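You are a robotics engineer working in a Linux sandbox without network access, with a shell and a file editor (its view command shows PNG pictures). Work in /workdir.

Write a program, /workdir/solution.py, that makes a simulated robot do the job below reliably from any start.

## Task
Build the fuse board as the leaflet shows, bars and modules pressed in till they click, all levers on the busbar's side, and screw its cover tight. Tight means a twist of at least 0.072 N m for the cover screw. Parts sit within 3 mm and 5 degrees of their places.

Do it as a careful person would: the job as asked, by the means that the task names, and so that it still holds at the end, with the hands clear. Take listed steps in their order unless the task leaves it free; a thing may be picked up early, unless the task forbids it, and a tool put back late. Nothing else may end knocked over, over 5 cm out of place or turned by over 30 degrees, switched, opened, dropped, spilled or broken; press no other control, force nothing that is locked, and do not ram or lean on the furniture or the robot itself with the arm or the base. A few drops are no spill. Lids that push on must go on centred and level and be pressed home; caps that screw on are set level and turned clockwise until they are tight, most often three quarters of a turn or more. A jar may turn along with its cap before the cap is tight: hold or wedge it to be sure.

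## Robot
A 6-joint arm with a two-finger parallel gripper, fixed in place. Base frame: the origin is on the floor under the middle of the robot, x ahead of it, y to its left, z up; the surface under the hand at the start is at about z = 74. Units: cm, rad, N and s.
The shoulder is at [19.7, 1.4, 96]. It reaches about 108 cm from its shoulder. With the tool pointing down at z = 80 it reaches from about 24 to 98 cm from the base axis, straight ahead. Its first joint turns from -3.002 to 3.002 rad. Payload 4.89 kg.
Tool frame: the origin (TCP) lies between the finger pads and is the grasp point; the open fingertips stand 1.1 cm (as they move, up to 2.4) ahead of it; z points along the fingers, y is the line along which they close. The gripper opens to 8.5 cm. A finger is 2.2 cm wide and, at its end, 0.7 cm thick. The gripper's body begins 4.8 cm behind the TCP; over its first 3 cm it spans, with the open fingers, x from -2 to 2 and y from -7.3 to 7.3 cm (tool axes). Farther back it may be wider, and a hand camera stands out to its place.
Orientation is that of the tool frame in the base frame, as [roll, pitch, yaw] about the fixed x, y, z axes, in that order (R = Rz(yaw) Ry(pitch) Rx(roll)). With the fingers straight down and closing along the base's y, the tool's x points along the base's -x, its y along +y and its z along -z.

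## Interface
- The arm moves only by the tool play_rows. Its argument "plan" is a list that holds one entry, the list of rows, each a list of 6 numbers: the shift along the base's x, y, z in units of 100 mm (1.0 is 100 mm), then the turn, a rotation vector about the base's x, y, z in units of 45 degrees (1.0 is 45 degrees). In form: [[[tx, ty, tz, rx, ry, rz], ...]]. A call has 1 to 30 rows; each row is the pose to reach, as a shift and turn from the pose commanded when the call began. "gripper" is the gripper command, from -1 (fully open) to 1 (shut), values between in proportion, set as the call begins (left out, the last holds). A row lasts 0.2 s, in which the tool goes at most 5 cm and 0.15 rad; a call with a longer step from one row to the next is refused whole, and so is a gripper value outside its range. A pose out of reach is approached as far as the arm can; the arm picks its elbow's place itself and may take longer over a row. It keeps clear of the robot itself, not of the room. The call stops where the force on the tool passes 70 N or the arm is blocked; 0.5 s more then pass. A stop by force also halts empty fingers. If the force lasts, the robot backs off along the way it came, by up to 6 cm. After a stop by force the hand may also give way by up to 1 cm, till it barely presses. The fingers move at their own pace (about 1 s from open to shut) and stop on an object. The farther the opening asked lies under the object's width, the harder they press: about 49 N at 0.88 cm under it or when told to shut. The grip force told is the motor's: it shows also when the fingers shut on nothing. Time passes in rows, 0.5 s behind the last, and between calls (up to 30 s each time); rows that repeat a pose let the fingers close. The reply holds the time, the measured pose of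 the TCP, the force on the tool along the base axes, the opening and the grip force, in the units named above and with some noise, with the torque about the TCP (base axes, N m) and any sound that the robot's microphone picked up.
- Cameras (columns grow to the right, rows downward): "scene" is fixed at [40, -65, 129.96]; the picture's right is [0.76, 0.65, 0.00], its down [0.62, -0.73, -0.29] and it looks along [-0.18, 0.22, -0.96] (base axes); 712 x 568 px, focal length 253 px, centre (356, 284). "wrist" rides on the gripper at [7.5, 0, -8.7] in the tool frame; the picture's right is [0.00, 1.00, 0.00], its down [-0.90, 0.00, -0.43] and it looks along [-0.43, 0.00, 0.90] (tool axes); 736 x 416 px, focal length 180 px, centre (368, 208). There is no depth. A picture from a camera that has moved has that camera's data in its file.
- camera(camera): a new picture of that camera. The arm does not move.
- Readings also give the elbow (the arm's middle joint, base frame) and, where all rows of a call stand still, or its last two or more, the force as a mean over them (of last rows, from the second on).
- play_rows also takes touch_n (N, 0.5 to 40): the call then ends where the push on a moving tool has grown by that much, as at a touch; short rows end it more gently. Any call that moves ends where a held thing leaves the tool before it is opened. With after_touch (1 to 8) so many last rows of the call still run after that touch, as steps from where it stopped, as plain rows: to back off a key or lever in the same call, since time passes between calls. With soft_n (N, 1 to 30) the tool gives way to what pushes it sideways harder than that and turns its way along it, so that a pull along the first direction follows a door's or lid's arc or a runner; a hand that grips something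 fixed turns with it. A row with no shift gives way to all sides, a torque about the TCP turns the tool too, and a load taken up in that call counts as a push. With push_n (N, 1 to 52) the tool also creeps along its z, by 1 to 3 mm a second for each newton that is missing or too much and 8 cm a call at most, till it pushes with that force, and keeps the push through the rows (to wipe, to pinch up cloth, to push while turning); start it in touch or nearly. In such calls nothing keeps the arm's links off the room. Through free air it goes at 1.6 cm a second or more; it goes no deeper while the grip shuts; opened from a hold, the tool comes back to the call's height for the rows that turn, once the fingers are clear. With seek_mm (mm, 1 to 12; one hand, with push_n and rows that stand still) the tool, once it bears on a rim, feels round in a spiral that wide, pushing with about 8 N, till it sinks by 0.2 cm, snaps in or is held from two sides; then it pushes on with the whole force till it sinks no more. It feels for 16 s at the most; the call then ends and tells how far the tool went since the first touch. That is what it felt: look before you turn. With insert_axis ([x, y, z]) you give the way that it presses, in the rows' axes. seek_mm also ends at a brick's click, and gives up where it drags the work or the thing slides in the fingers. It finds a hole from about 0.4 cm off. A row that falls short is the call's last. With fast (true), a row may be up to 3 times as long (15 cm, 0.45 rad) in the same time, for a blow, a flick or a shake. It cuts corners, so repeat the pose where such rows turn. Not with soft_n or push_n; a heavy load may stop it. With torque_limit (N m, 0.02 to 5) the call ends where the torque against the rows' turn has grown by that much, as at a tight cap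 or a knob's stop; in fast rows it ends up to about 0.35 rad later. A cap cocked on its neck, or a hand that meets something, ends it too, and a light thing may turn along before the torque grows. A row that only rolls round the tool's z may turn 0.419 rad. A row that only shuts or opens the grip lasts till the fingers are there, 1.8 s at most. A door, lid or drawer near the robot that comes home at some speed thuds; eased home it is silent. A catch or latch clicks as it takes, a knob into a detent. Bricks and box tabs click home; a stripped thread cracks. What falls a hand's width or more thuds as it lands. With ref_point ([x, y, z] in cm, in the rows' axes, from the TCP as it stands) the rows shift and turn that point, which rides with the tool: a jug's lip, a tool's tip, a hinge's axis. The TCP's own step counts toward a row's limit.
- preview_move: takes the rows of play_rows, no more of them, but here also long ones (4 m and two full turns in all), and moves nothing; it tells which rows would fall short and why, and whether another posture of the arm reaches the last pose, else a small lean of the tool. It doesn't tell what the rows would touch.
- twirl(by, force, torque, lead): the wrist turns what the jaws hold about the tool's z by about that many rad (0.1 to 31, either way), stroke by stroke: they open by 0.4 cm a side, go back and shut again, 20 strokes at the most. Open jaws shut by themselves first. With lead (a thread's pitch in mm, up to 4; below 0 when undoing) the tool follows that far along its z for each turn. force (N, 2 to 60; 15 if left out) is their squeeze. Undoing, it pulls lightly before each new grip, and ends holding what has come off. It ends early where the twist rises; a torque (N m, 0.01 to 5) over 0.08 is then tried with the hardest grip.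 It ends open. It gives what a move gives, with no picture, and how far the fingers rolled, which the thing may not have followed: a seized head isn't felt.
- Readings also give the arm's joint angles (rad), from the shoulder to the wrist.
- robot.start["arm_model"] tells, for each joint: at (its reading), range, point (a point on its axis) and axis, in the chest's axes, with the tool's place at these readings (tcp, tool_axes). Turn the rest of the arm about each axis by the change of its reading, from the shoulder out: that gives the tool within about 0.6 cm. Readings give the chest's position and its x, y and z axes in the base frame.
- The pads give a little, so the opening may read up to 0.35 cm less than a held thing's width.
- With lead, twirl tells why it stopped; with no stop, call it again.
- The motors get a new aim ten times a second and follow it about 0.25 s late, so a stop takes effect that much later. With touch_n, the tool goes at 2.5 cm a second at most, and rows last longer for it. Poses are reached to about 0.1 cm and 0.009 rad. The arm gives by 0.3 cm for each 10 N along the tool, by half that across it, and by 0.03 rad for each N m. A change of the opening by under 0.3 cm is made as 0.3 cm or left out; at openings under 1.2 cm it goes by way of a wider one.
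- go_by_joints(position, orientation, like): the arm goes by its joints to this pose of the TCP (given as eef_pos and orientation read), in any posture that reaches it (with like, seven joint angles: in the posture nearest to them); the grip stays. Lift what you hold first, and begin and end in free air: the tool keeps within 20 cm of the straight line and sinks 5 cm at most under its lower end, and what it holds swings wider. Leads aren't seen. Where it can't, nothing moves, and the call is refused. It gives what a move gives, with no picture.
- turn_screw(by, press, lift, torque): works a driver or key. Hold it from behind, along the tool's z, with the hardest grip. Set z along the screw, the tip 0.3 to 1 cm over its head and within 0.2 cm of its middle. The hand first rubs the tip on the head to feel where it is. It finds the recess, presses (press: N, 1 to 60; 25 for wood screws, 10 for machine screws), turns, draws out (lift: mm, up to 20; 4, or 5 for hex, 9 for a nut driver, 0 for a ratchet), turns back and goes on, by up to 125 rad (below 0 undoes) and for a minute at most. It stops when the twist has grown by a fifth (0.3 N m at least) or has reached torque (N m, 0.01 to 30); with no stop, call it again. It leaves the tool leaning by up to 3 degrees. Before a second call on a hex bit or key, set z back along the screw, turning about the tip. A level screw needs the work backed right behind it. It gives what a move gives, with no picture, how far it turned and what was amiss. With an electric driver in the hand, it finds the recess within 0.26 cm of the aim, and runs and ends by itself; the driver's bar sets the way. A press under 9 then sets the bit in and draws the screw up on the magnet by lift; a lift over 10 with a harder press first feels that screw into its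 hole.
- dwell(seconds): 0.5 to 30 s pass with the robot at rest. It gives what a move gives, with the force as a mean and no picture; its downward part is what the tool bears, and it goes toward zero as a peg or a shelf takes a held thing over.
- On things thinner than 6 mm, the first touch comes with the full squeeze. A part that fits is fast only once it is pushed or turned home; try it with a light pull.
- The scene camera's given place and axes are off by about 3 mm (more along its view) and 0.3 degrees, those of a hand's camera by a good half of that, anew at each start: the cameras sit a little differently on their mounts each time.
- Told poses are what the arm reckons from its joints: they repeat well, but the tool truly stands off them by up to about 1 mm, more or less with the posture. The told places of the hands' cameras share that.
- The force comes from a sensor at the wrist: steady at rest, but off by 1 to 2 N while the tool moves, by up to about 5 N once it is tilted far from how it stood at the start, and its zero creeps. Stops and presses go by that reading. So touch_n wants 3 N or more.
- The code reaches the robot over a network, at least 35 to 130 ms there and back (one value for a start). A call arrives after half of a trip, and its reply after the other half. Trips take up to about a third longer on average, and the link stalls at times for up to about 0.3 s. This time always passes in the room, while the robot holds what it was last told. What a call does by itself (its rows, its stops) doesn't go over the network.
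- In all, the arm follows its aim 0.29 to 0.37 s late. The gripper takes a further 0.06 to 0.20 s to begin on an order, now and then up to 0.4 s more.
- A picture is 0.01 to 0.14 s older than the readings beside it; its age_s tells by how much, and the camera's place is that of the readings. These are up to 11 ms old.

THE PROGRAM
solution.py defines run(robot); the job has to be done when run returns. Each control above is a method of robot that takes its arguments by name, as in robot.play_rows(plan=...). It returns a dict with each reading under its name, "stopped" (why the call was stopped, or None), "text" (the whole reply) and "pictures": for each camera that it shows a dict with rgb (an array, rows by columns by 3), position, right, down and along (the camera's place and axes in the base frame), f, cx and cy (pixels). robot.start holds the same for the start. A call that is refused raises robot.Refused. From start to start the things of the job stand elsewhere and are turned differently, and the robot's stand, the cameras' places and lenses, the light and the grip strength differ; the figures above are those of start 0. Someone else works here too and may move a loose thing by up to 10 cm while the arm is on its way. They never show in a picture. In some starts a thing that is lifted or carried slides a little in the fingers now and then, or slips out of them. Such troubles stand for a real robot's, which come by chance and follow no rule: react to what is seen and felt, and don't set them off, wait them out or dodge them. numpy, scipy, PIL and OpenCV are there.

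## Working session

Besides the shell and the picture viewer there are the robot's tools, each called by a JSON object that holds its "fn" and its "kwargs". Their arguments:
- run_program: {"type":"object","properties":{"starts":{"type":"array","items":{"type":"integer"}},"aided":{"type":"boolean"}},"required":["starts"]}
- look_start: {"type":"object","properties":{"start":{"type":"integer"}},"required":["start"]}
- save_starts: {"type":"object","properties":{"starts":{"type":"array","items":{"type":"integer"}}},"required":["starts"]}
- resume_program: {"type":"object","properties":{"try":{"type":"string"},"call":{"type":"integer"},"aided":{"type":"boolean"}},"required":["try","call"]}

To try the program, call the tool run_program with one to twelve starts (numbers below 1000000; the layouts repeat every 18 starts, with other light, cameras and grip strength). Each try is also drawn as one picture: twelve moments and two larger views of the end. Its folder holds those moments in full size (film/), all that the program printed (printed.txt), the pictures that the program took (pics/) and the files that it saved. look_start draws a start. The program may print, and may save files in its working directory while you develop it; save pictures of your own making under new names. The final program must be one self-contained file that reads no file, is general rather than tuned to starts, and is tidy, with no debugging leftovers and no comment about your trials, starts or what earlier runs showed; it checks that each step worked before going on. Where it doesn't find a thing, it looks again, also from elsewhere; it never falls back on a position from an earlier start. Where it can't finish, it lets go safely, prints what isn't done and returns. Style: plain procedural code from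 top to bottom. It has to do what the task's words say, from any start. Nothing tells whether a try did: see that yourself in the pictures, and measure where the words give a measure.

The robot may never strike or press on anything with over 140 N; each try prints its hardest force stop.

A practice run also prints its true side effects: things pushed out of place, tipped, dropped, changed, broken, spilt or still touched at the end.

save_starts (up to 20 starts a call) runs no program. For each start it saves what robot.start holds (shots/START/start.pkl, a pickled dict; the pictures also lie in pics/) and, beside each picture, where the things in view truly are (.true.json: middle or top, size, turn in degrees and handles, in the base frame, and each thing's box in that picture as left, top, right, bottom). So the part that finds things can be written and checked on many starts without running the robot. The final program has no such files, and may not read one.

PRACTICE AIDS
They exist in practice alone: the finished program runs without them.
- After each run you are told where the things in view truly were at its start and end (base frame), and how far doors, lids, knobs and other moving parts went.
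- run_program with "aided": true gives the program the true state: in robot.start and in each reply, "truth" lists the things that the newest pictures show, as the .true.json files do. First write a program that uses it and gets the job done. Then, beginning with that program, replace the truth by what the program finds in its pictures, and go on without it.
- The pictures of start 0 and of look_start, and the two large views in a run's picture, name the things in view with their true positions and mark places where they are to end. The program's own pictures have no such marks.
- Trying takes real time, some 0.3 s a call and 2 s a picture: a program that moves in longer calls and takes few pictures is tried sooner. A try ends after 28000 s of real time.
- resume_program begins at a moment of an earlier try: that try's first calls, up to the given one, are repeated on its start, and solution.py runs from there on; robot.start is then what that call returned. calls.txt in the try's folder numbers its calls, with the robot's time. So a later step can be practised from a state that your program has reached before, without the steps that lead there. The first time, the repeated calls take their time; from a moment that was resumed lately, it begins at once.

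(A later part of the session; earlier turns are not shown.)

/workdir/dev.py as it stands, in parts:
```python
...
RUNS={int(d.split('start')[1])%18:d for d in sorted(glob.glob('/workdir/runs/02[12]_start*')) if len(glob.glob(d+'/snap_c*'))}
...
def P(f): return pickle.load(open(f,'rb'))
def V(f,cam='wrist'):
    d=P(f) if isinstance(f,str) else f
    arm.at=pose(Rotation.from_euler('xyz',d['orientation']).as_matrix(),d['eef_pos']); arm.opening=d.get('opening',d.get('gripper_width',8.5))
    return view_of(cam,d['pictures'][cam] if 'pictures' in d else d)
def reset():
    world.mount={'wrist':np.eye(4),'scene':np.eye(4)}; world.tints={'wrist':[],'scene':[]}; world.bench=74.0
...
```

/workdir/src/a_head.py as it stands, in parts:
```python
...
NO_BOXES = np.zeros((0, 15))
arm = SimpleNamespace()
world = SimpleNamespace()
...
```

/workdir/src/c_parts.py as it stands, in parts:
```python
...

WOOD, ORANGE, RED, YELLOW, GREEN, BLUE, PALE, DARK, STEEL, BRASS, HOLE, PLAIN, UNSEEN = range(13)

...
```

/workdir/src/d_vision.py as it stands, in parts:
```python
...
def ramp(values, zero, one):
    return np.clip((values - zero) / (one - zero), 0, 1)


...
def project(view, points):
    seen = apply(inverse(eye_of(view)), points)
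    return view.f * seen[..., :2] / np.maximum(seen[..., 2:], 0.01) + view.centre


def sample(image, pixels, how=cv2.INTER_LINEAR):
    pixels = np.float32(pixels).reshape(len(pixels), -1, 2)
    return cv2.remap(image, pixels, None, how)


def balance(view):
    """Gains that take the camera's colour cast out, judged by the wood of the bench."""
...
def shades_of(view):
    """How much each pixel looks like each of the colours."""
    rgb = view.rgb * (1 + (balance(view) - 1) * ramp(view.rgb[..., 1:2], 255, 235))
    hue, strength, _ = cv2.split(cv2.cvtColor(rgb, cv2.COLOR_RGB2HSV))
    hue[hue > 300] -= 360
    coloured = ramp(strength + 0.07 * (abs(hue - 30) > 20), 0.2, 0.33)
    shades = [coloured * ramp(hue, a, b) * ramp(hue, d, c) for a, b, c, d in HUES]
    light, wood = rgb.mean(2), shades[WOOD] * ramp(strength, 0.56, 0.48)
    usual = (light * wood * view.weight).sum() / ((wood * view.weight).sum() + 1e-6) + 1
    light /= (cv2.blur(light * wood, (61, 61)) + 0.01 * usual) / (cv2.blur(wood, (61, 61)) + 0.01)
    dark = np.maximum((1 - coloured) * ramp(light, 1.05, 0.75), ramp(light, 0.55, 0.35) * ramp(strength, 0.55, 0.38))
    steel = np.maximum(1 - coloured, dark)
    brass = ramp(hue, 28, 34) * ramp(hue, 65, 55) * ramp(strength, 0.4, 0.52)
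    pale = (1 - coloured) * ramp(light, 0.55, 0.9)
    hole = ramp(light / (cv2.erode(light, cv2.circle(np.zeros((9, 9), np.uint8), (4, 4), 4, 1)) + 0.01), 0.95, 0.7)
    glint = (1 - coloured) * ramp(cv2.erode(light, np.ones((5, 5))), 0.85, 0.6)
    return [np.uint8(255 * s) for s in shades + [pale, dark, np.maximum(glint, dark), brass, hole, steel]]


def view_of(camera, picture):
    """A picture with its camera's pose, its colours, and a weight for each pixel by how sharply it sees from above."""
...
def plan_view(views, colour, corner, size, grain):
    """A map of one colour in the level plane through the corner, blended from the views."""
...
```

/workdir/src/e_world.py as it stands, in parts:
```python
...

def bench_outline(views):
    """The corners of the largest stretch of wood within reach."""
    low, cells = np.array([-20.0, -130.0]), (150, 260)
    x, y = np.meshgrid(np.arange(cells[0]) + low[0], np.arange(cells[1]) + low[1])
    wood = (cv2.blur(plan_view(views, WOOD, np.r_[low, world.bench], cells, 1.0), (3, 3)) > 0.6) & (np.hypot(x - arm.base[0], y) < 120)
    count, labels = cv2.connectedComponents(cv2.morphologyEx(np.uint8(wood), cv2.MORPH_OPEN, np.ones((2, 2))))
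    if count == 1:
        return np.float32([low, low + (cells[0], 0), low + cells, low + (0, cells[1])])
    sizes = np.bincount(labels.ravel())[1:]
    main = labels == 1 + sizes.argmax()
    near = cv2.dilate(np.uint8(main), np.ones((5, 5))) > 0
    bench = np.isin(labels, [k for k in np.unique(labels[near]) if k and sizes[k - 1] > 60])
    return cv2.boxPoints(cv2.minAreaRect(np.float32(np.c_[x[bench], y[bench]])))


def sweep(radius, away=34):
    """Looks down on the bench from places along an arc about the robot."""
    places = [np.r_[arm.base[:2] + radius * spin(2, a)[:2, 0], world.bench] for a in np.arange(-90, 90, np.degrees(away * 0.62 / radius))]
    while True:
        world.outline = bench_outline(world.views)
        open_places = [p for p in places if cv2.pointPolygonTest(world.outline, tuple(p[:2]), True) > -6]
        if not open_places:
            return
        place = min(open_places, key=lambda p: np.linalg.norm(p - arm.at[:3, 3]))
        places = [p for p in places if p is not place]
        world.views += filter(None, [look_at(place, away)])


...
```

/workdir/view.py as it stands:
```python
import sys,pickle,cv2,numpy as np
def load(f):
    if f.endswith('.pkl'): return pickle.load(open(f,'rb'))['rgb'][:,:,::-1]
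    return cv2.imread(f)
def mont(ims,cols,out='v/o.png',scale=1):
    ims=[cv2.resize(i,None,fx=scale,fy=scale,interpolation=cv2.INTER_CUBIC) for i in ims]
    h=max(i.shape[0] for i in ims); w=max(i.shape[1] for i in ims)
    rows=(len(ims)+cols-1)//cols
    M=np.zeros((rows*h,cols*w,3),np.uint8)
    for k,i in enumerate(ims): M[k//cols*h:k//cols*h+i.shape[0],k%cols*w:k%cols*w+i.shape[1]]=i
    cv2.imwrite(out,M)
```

```bash
cd /workdir && cat >> dev.py <<'E'
def LV(f,mount=True):
    d=P(f); d['rgb']=cv2.imdecode(d['png'],1); arm.at=d['at']; arm.opening=d['opening']; arm.load=d['load']
    if mount: world.mount['wrist']=d['mount']
    v=view_of(d['cam'],d); v.d=d; return v
def LS(dr):
    s=P(dr+'/start.pkl'); arm.base=np.array(s['chest position'])+6*np.array(s['chest axes'][0]); arm.load=NO_BOXES
    return s,[V(s,c) for c in s['pictures']]
E
cat > t8.py <<'E'
from dev import *
ims=[]
for dr in sorted(glob.glob('runs/024_*')):
    reset(); s,vs=LS(dr); w=P(dr+'/world.pkl'); print(dr,w['outline'].round().tolist())
    vs+=[LV(f) for f in sorted(glob.glob(dr+'/view_*'))]
    m=plan_view(vs,WOOD,np.r_[-20,-130,74.],(150,260),1.0)
    im=cv2.cvtColor(np.uint8(m*255),cv2.COLOR_GRAY2BGR)
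    cv2.polylines(im,[np.int32(w['outline']-(-20,-130))],True,(0,0,255))
    ims.append(im)
mont(ims,6,scale=1.3)
E
python t8.py
```

```text
runs/024_start36 [[-28.0, 117.0], [15.0, -119.0], [146.0, -95.0], [103.0, 140.0]]
runs/024_start37 [[-38.0, -97.0], [49.0, -152.0], [169.0, 39.0], [82.0, 93.0]]
runs/024_start38 [[-16.0, -109.0], [68.0, -149.0], [164.0, 53.0], [81.0, 93.0]]
runs/024_start39 [[-33.0, 116.0], [8.0, -120.0], [146.0, -96.0], [104.0, 140.0]]
runs/024_start40 [[-23.0, -92.0], [30.0, -144.0], [146.0, -26.0], [93.0, 26.0]]
runs/024_start41 [[-17.0, -85.0], [34.0, -135.0], [127.0, -40.0], [76.0, 9.0]]
```

View /workdir/v/o.png

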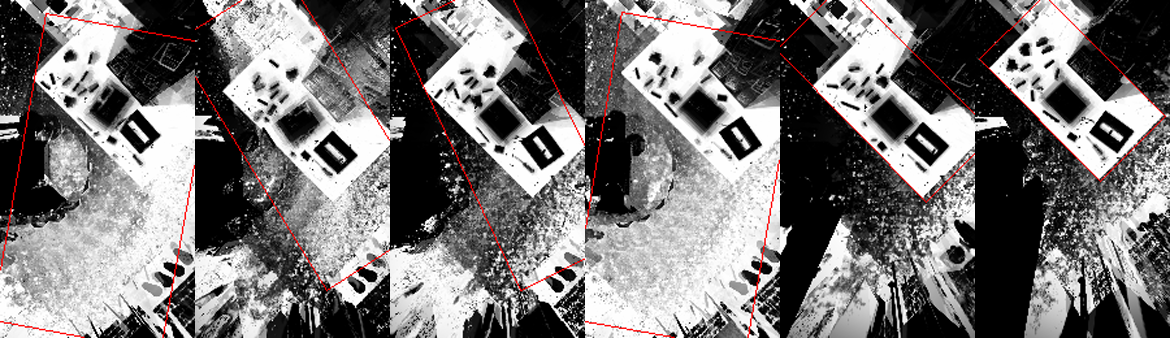

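```bash
cd /workdir && cat > t8.py <<'E'
from dev import *
ims=[];i2=[]
for dr in sorted(glob.glob('runs/024_*')):
    reset(); s,vs=LS(dr); w=P(dr+'/world.pkl')
    vs+=[LV(f) for f in sorted(glob.glob(dr+'/view_*'))]
    for v in vs:
        rgb=v.rgb*balance(v); v.shades=list(cv2.split(np.uint8(np.clip(rgb,0,255))))
    m=np.stack([plan_view(vs,c,np.r_[-20,-130,74.],(150,200),1.0) for c in (2,1,0)],-1)
    ims.append(np.uint8(m*255))
    h=cv2.cvtColor(np.float32(m),cv2.COLOR_BGR2HSV)
    i2.append(cv2.applyColorMap(np.uint8(np.clip(h[...,1]/0.6,0,1)*255),cv2.COLORMAP_JET))
    print(dr,h[150:170,50:80].reshape(-1,3).mean(0).round(2), np.median(h[40:60,50:70].reshape(-1,3),0).round(2))
mont(ims+i2,6,scale=1.3)
E
python t8.py
```

```text
runs/024_start36 [31.71  0.27  0.43] [33.91  0.4   0.74]
runs/024_start37 [30.01  0.21  0.3 ] [33.55  0.38  0.67]
runs/024_start38 [33.15  0.21  0.26] [33.76  0.39  0.6 ]
runs/024_start39 [34.74  0.31  0.33] [34.86  0.41  0.72]
runs/024_start40 [31.72  0.2   0.38] [33.5   0.39  0.75]
runs/024_start41 [30.66  0.21  0.3 ] [33.48  0.4   0.62]
```

View /workdir/v/o.png

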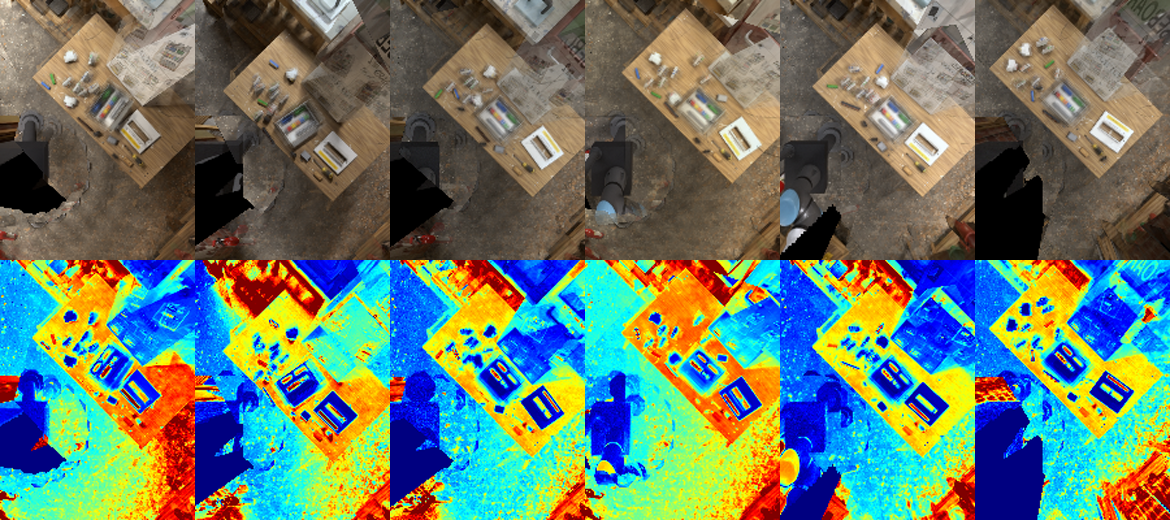

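```bash
cd /workdir && cat > t8.py <<'E'
from dev import *
def bench_outline(view):
    low, cells = np.array([-20.0, -140.0]), (170, 280)
    x, y = np.meshgrid(np.arange(cells[0]) + low[0], np.arange(cells[1]) + low[1])
    pixels = project(view, np.stack([x, y, np.full_like(x, world.bench)], -1))
    rgb = view.rgb * balance(view)
    warmth = sample((rgb[..., 0] - rgb[..., 2]) * view.shades[WOOD] / 255, pixels)
    weight = sample(view.weight, pixels)
    usual = (warmth ** 2 * weight).sum() / (warmth * weight).sum()
    wood = cv2.morphologyEx(np.uint8(warmth > 0.6 * usual), cv2.MORPH_OPEN, np.ones((2, 2)))
    labels = cv2.connectedComponents(wood, connectivity=4)[1]
    sizes = np.bincount(labels.ravel(), (weight*wood).ravel())
    bench = labels == sizes.argmax()
    return cv2.boxPoints(cv2.minAreaRect(np.float32(np.c_[x[bench], y[bench]]))),warmth/usual,bench
ims=[]
for dr in [f'shots/{k}' for k in range(18)]+sorted(glob.glob('runs/024_*')):
    reset(); s,vs=LS(dr); v=[v for v in vs if v.camera=='scene'][0]
    o,w,b=bench_outline(v)
    im=cv2.cvtColor(np.uint8(np.clip(w*180,0,255)),cv2.COLOR_GRAY2BGR); im[b,0]=0
    cv2.polylines(im,[np.int32(o-(-20,-140))],True,(0,0,255)); ims.append(im[:180])
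    print(dr,np.round(cv2.minAreaRect(o)[1]),round(cv2.minAreaRect(o)[2]))
mont(ims,8,scale=0.9)
E
python t8.py
```

```text
shots/0 [153.  56.] 47
shots/1 [223. 115.] 61
shots/2 [152.  87.] 43
shots/3 [139.  87.] 63
shots/4 [176.  82.] 46
shots/5 [170.  81.] 47
shots/6 [149.  79.] 47
shots/7 [136.  77.] 46
shots/8 [116.  83.] 45
shots/9 [170.  83.] 51
shots/10 [140.  93.] 40
shots/11 [264. 145.] 50
shots/12 [224. 111.] 61
shots/13 [197. 101.] 53
shots/14 [134.  70.] 51
shots/15 [266.  90.] 74
shots/16 [152.  83.] 46
shots/17 [169.  79.] 47
runs/024_start36 [ 77. 116.] 9
runs/024_start37 [166.  86.] 36
runs/024_start38 [164.  85.] 75
runs/024_start39 [134.  84.] 47
runs/024_start40 [134.  88.] 50
runs/024_start41 [198. 106.] 49
```

View /workdir/v/o.png

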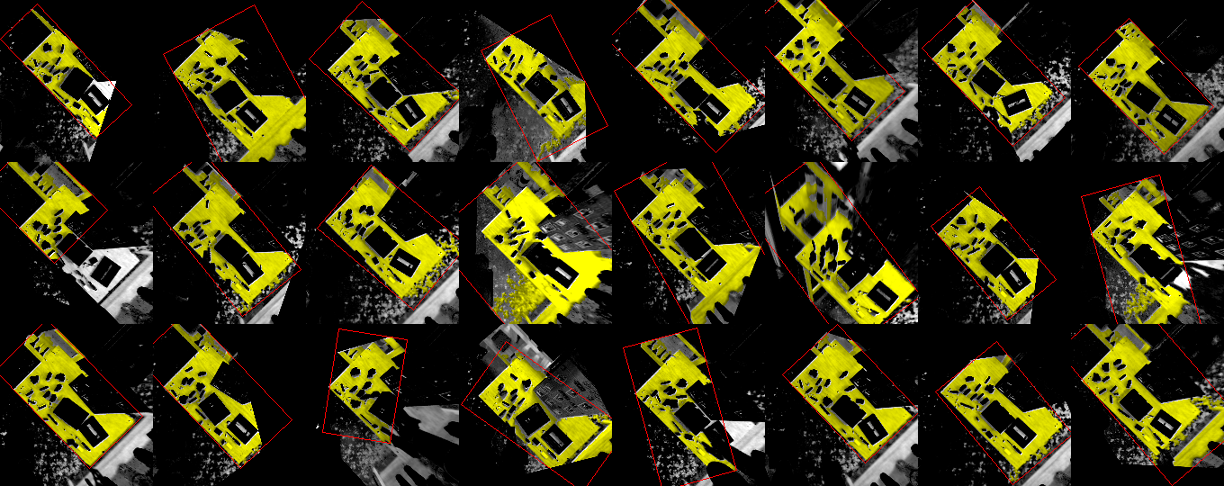

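```bash
cd /workdir && cat > t8.py <<'E'
from dev import *
ims=[]
for dr in sorted(glob.glob('runs/024_*')):
    reset(); s,vs=LS(dr)
    vs+=[LV(f) for f in sorted(glob.glob(dr+'/view_*'))]
    out=[]
    for v in vs:
        hue, strength, light = cv2.split(cv2.cvtColor(v.rgb, cv2.COLOR_RGB2HSV))
        wood = (abs(hue - 32) < 14) & (abs(strength - 0.46) < 0.14) & (light > 50) & (light < 245) & (v.weight > 0.2 * v.weight.max())
        out.append(f"{np.median(light[wood]) if wood.any() else 0:.0f}/{wood.mean()*100:.0f}")
    print(dr,[v.camera for v in vs[:2]],' '.join(out))
E
python t8.py
```

```text
runs/024_start36 ['scene', 'wrist'] 170/16 167/13 151/13 133/15 101/17 95/17 111/19 121/18 126/18 173/11 172/7 123/6 138/16 120/9 178/8 130/9 161/10 120/8 117/16 121/18 115/16 108/17 101/20 107/22 115/22 120/21 174/18 209/14 210/7
runs/024_start37 ['scene', 'wrist'] 150/20 101/15 142/14 147/16 154/13 101/12 86/18 79/20 73/19 123/9 91/15 100/11 135/8 122/9 134/18 108/15 128/16 140/17 91/19 80/18 75/19 156/20 183/17 137/13 116/17 126/19
runs/024_start38 ['scene', 'wrist'] 137/17 126/14 128/17 100/18 77/16 72/15 143/16 143/15 156/9 146/5 114/19 156/13 130/7 145/9 147/6 150/16 150/17 123/19 88/16 97/16 128/11 159/19 160/14 145/7
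runs/024_start39 ['scene', 'wrist'] 178/21 104/7 157/11 132/12 119/13 81/14 86/13 89/13 93/12 150/10 110/7 196/6 155/17 181/14 176/6 172/9 172/15 165/13 186/17 147/15 122/15 105/15 118/14 117/13 110/13 101/12 195/19 196/13 184/6
runs/024_start40 ['scene', 'wrist'] 176/16 182/9 177/14 180/11 139/6 185/16 187/15 188/7 203/4 164/17 163/10 198/6 169/8 187/9 183/17 200/14 211/10 180/12 197/19 187/13 187/7 169/15
runs/024_start41 ['scene', 'wrist'] 125/19 144/12 151/15 148/14 105/10 159/14 157/13 155/10 172/7 134/16 164/18 156/7 155/9 150/14 170/9 162/16 159/17 146/15 166/19 160/12 141/19
```

```bash
cd /workdir && python - <<'E'
import re
s=open('src/c_parts.py').read()
s=s.replace("WOOD, ORANGE, RED, YELLOW, GREEN, BLUE, PALE, DARK, STEEL, BRASS, HOLE, PLAIN, UNSEEN = range(13)","WOOD, ORANGE, RED, YELLOW, GREEN, BLUE, PALE, DARK, STEEL, BRASS, HOLE, PLAIN, WARMTH, UNSEEN = range(14)")
open('src/c_parts.py','w').write(s)
s=open('src/d_vision.py').read()
s=s.replace("    return [np.uint8(255 * s) for s in shades + [pale, dark, np.maximum(glint, dark), brass, hole, steel]]",
"    warmth = shades[WOOD] * ramp(rgb[..., 0] - rgb[..., 2], 0, 150)\n    return [np.uint8(255 * s) for s in shades + [pale, dark, np.maximum(glint, dark), brass, hole, steel, warmth]]")
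open('src/d_vision.py','w').write(s)
s=open('src/e_world.py').read()
a=s.index('def bench_outline'); b=s.index('def sweep')
s=s[:a]+'''def bench_outline(views):
    """An outline round the stretches of bright wood within reach."""
    low, cells = arm.base[:2] - (25, 115), (140, 230)
    x, y = np.meshgrid(np.arange(cells[0]) + low[0], np.arange(cells[1]) + low[1])
    warmth = plan_view(views, WARMTH, np.r_[low, world.bench], cells, 1.0) * (np.hypot(x - arm.base[0], y - arm.base[1]) < 112)
    wood = cv2.morphologyEx(np.uint8(warmth > 0.62 * np.percentile(warmth, 96)), cv2.MORPH_OPEN, np.ones((3, 3)))
    labels = cv2.connectedComponents(wood, connectivity=4)[1]
    sizes = np.bincount(labels.ravel(), wood.ravel())
    bench = sizes[labels] >= 0.15 * sizes.max()
    return cv2.convexHull(np.float32(np.c_[x[bench], y[bench]]))[:, 0]


'''+s[b:]
open('src/e_world.py','w').write(s)
E
cat > t8.py <<'E'
from dev import *
ims=[]
def draw(vs):
    o=bench_outline(vs)
    m=plan_view(vs,WARMTH,np.r_[-20,-130,74.],(150,180),1.0)
    im=cv2.cvtColor(np.uint8(np.clip(m*400,0,255)),cv2.COLOR_GRAY2BGR)
    cv2.polylines(im,[np.int32(o-(-20,-130))],True,(0,0,255)); ims.append(im)
for dr in sorted(glob.glob('runs/024_*')):
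    reset(); s,vs=LS(dr); draw(vs)
    vs+=[LV(f) for f in sorted(glob.glob(dr+'/view_*'))]; draw(vs)
for k,dr in sorted(RUNS.items()):
    reset(); s,vs=LS(dr); vs+=[V(f) for f in sorted(glob.glob(dr+'/snap_s*'))]; draw(vs)
mont(ims,8,scale=0.9)
E
python t8.py
```

```text
(no output)
```

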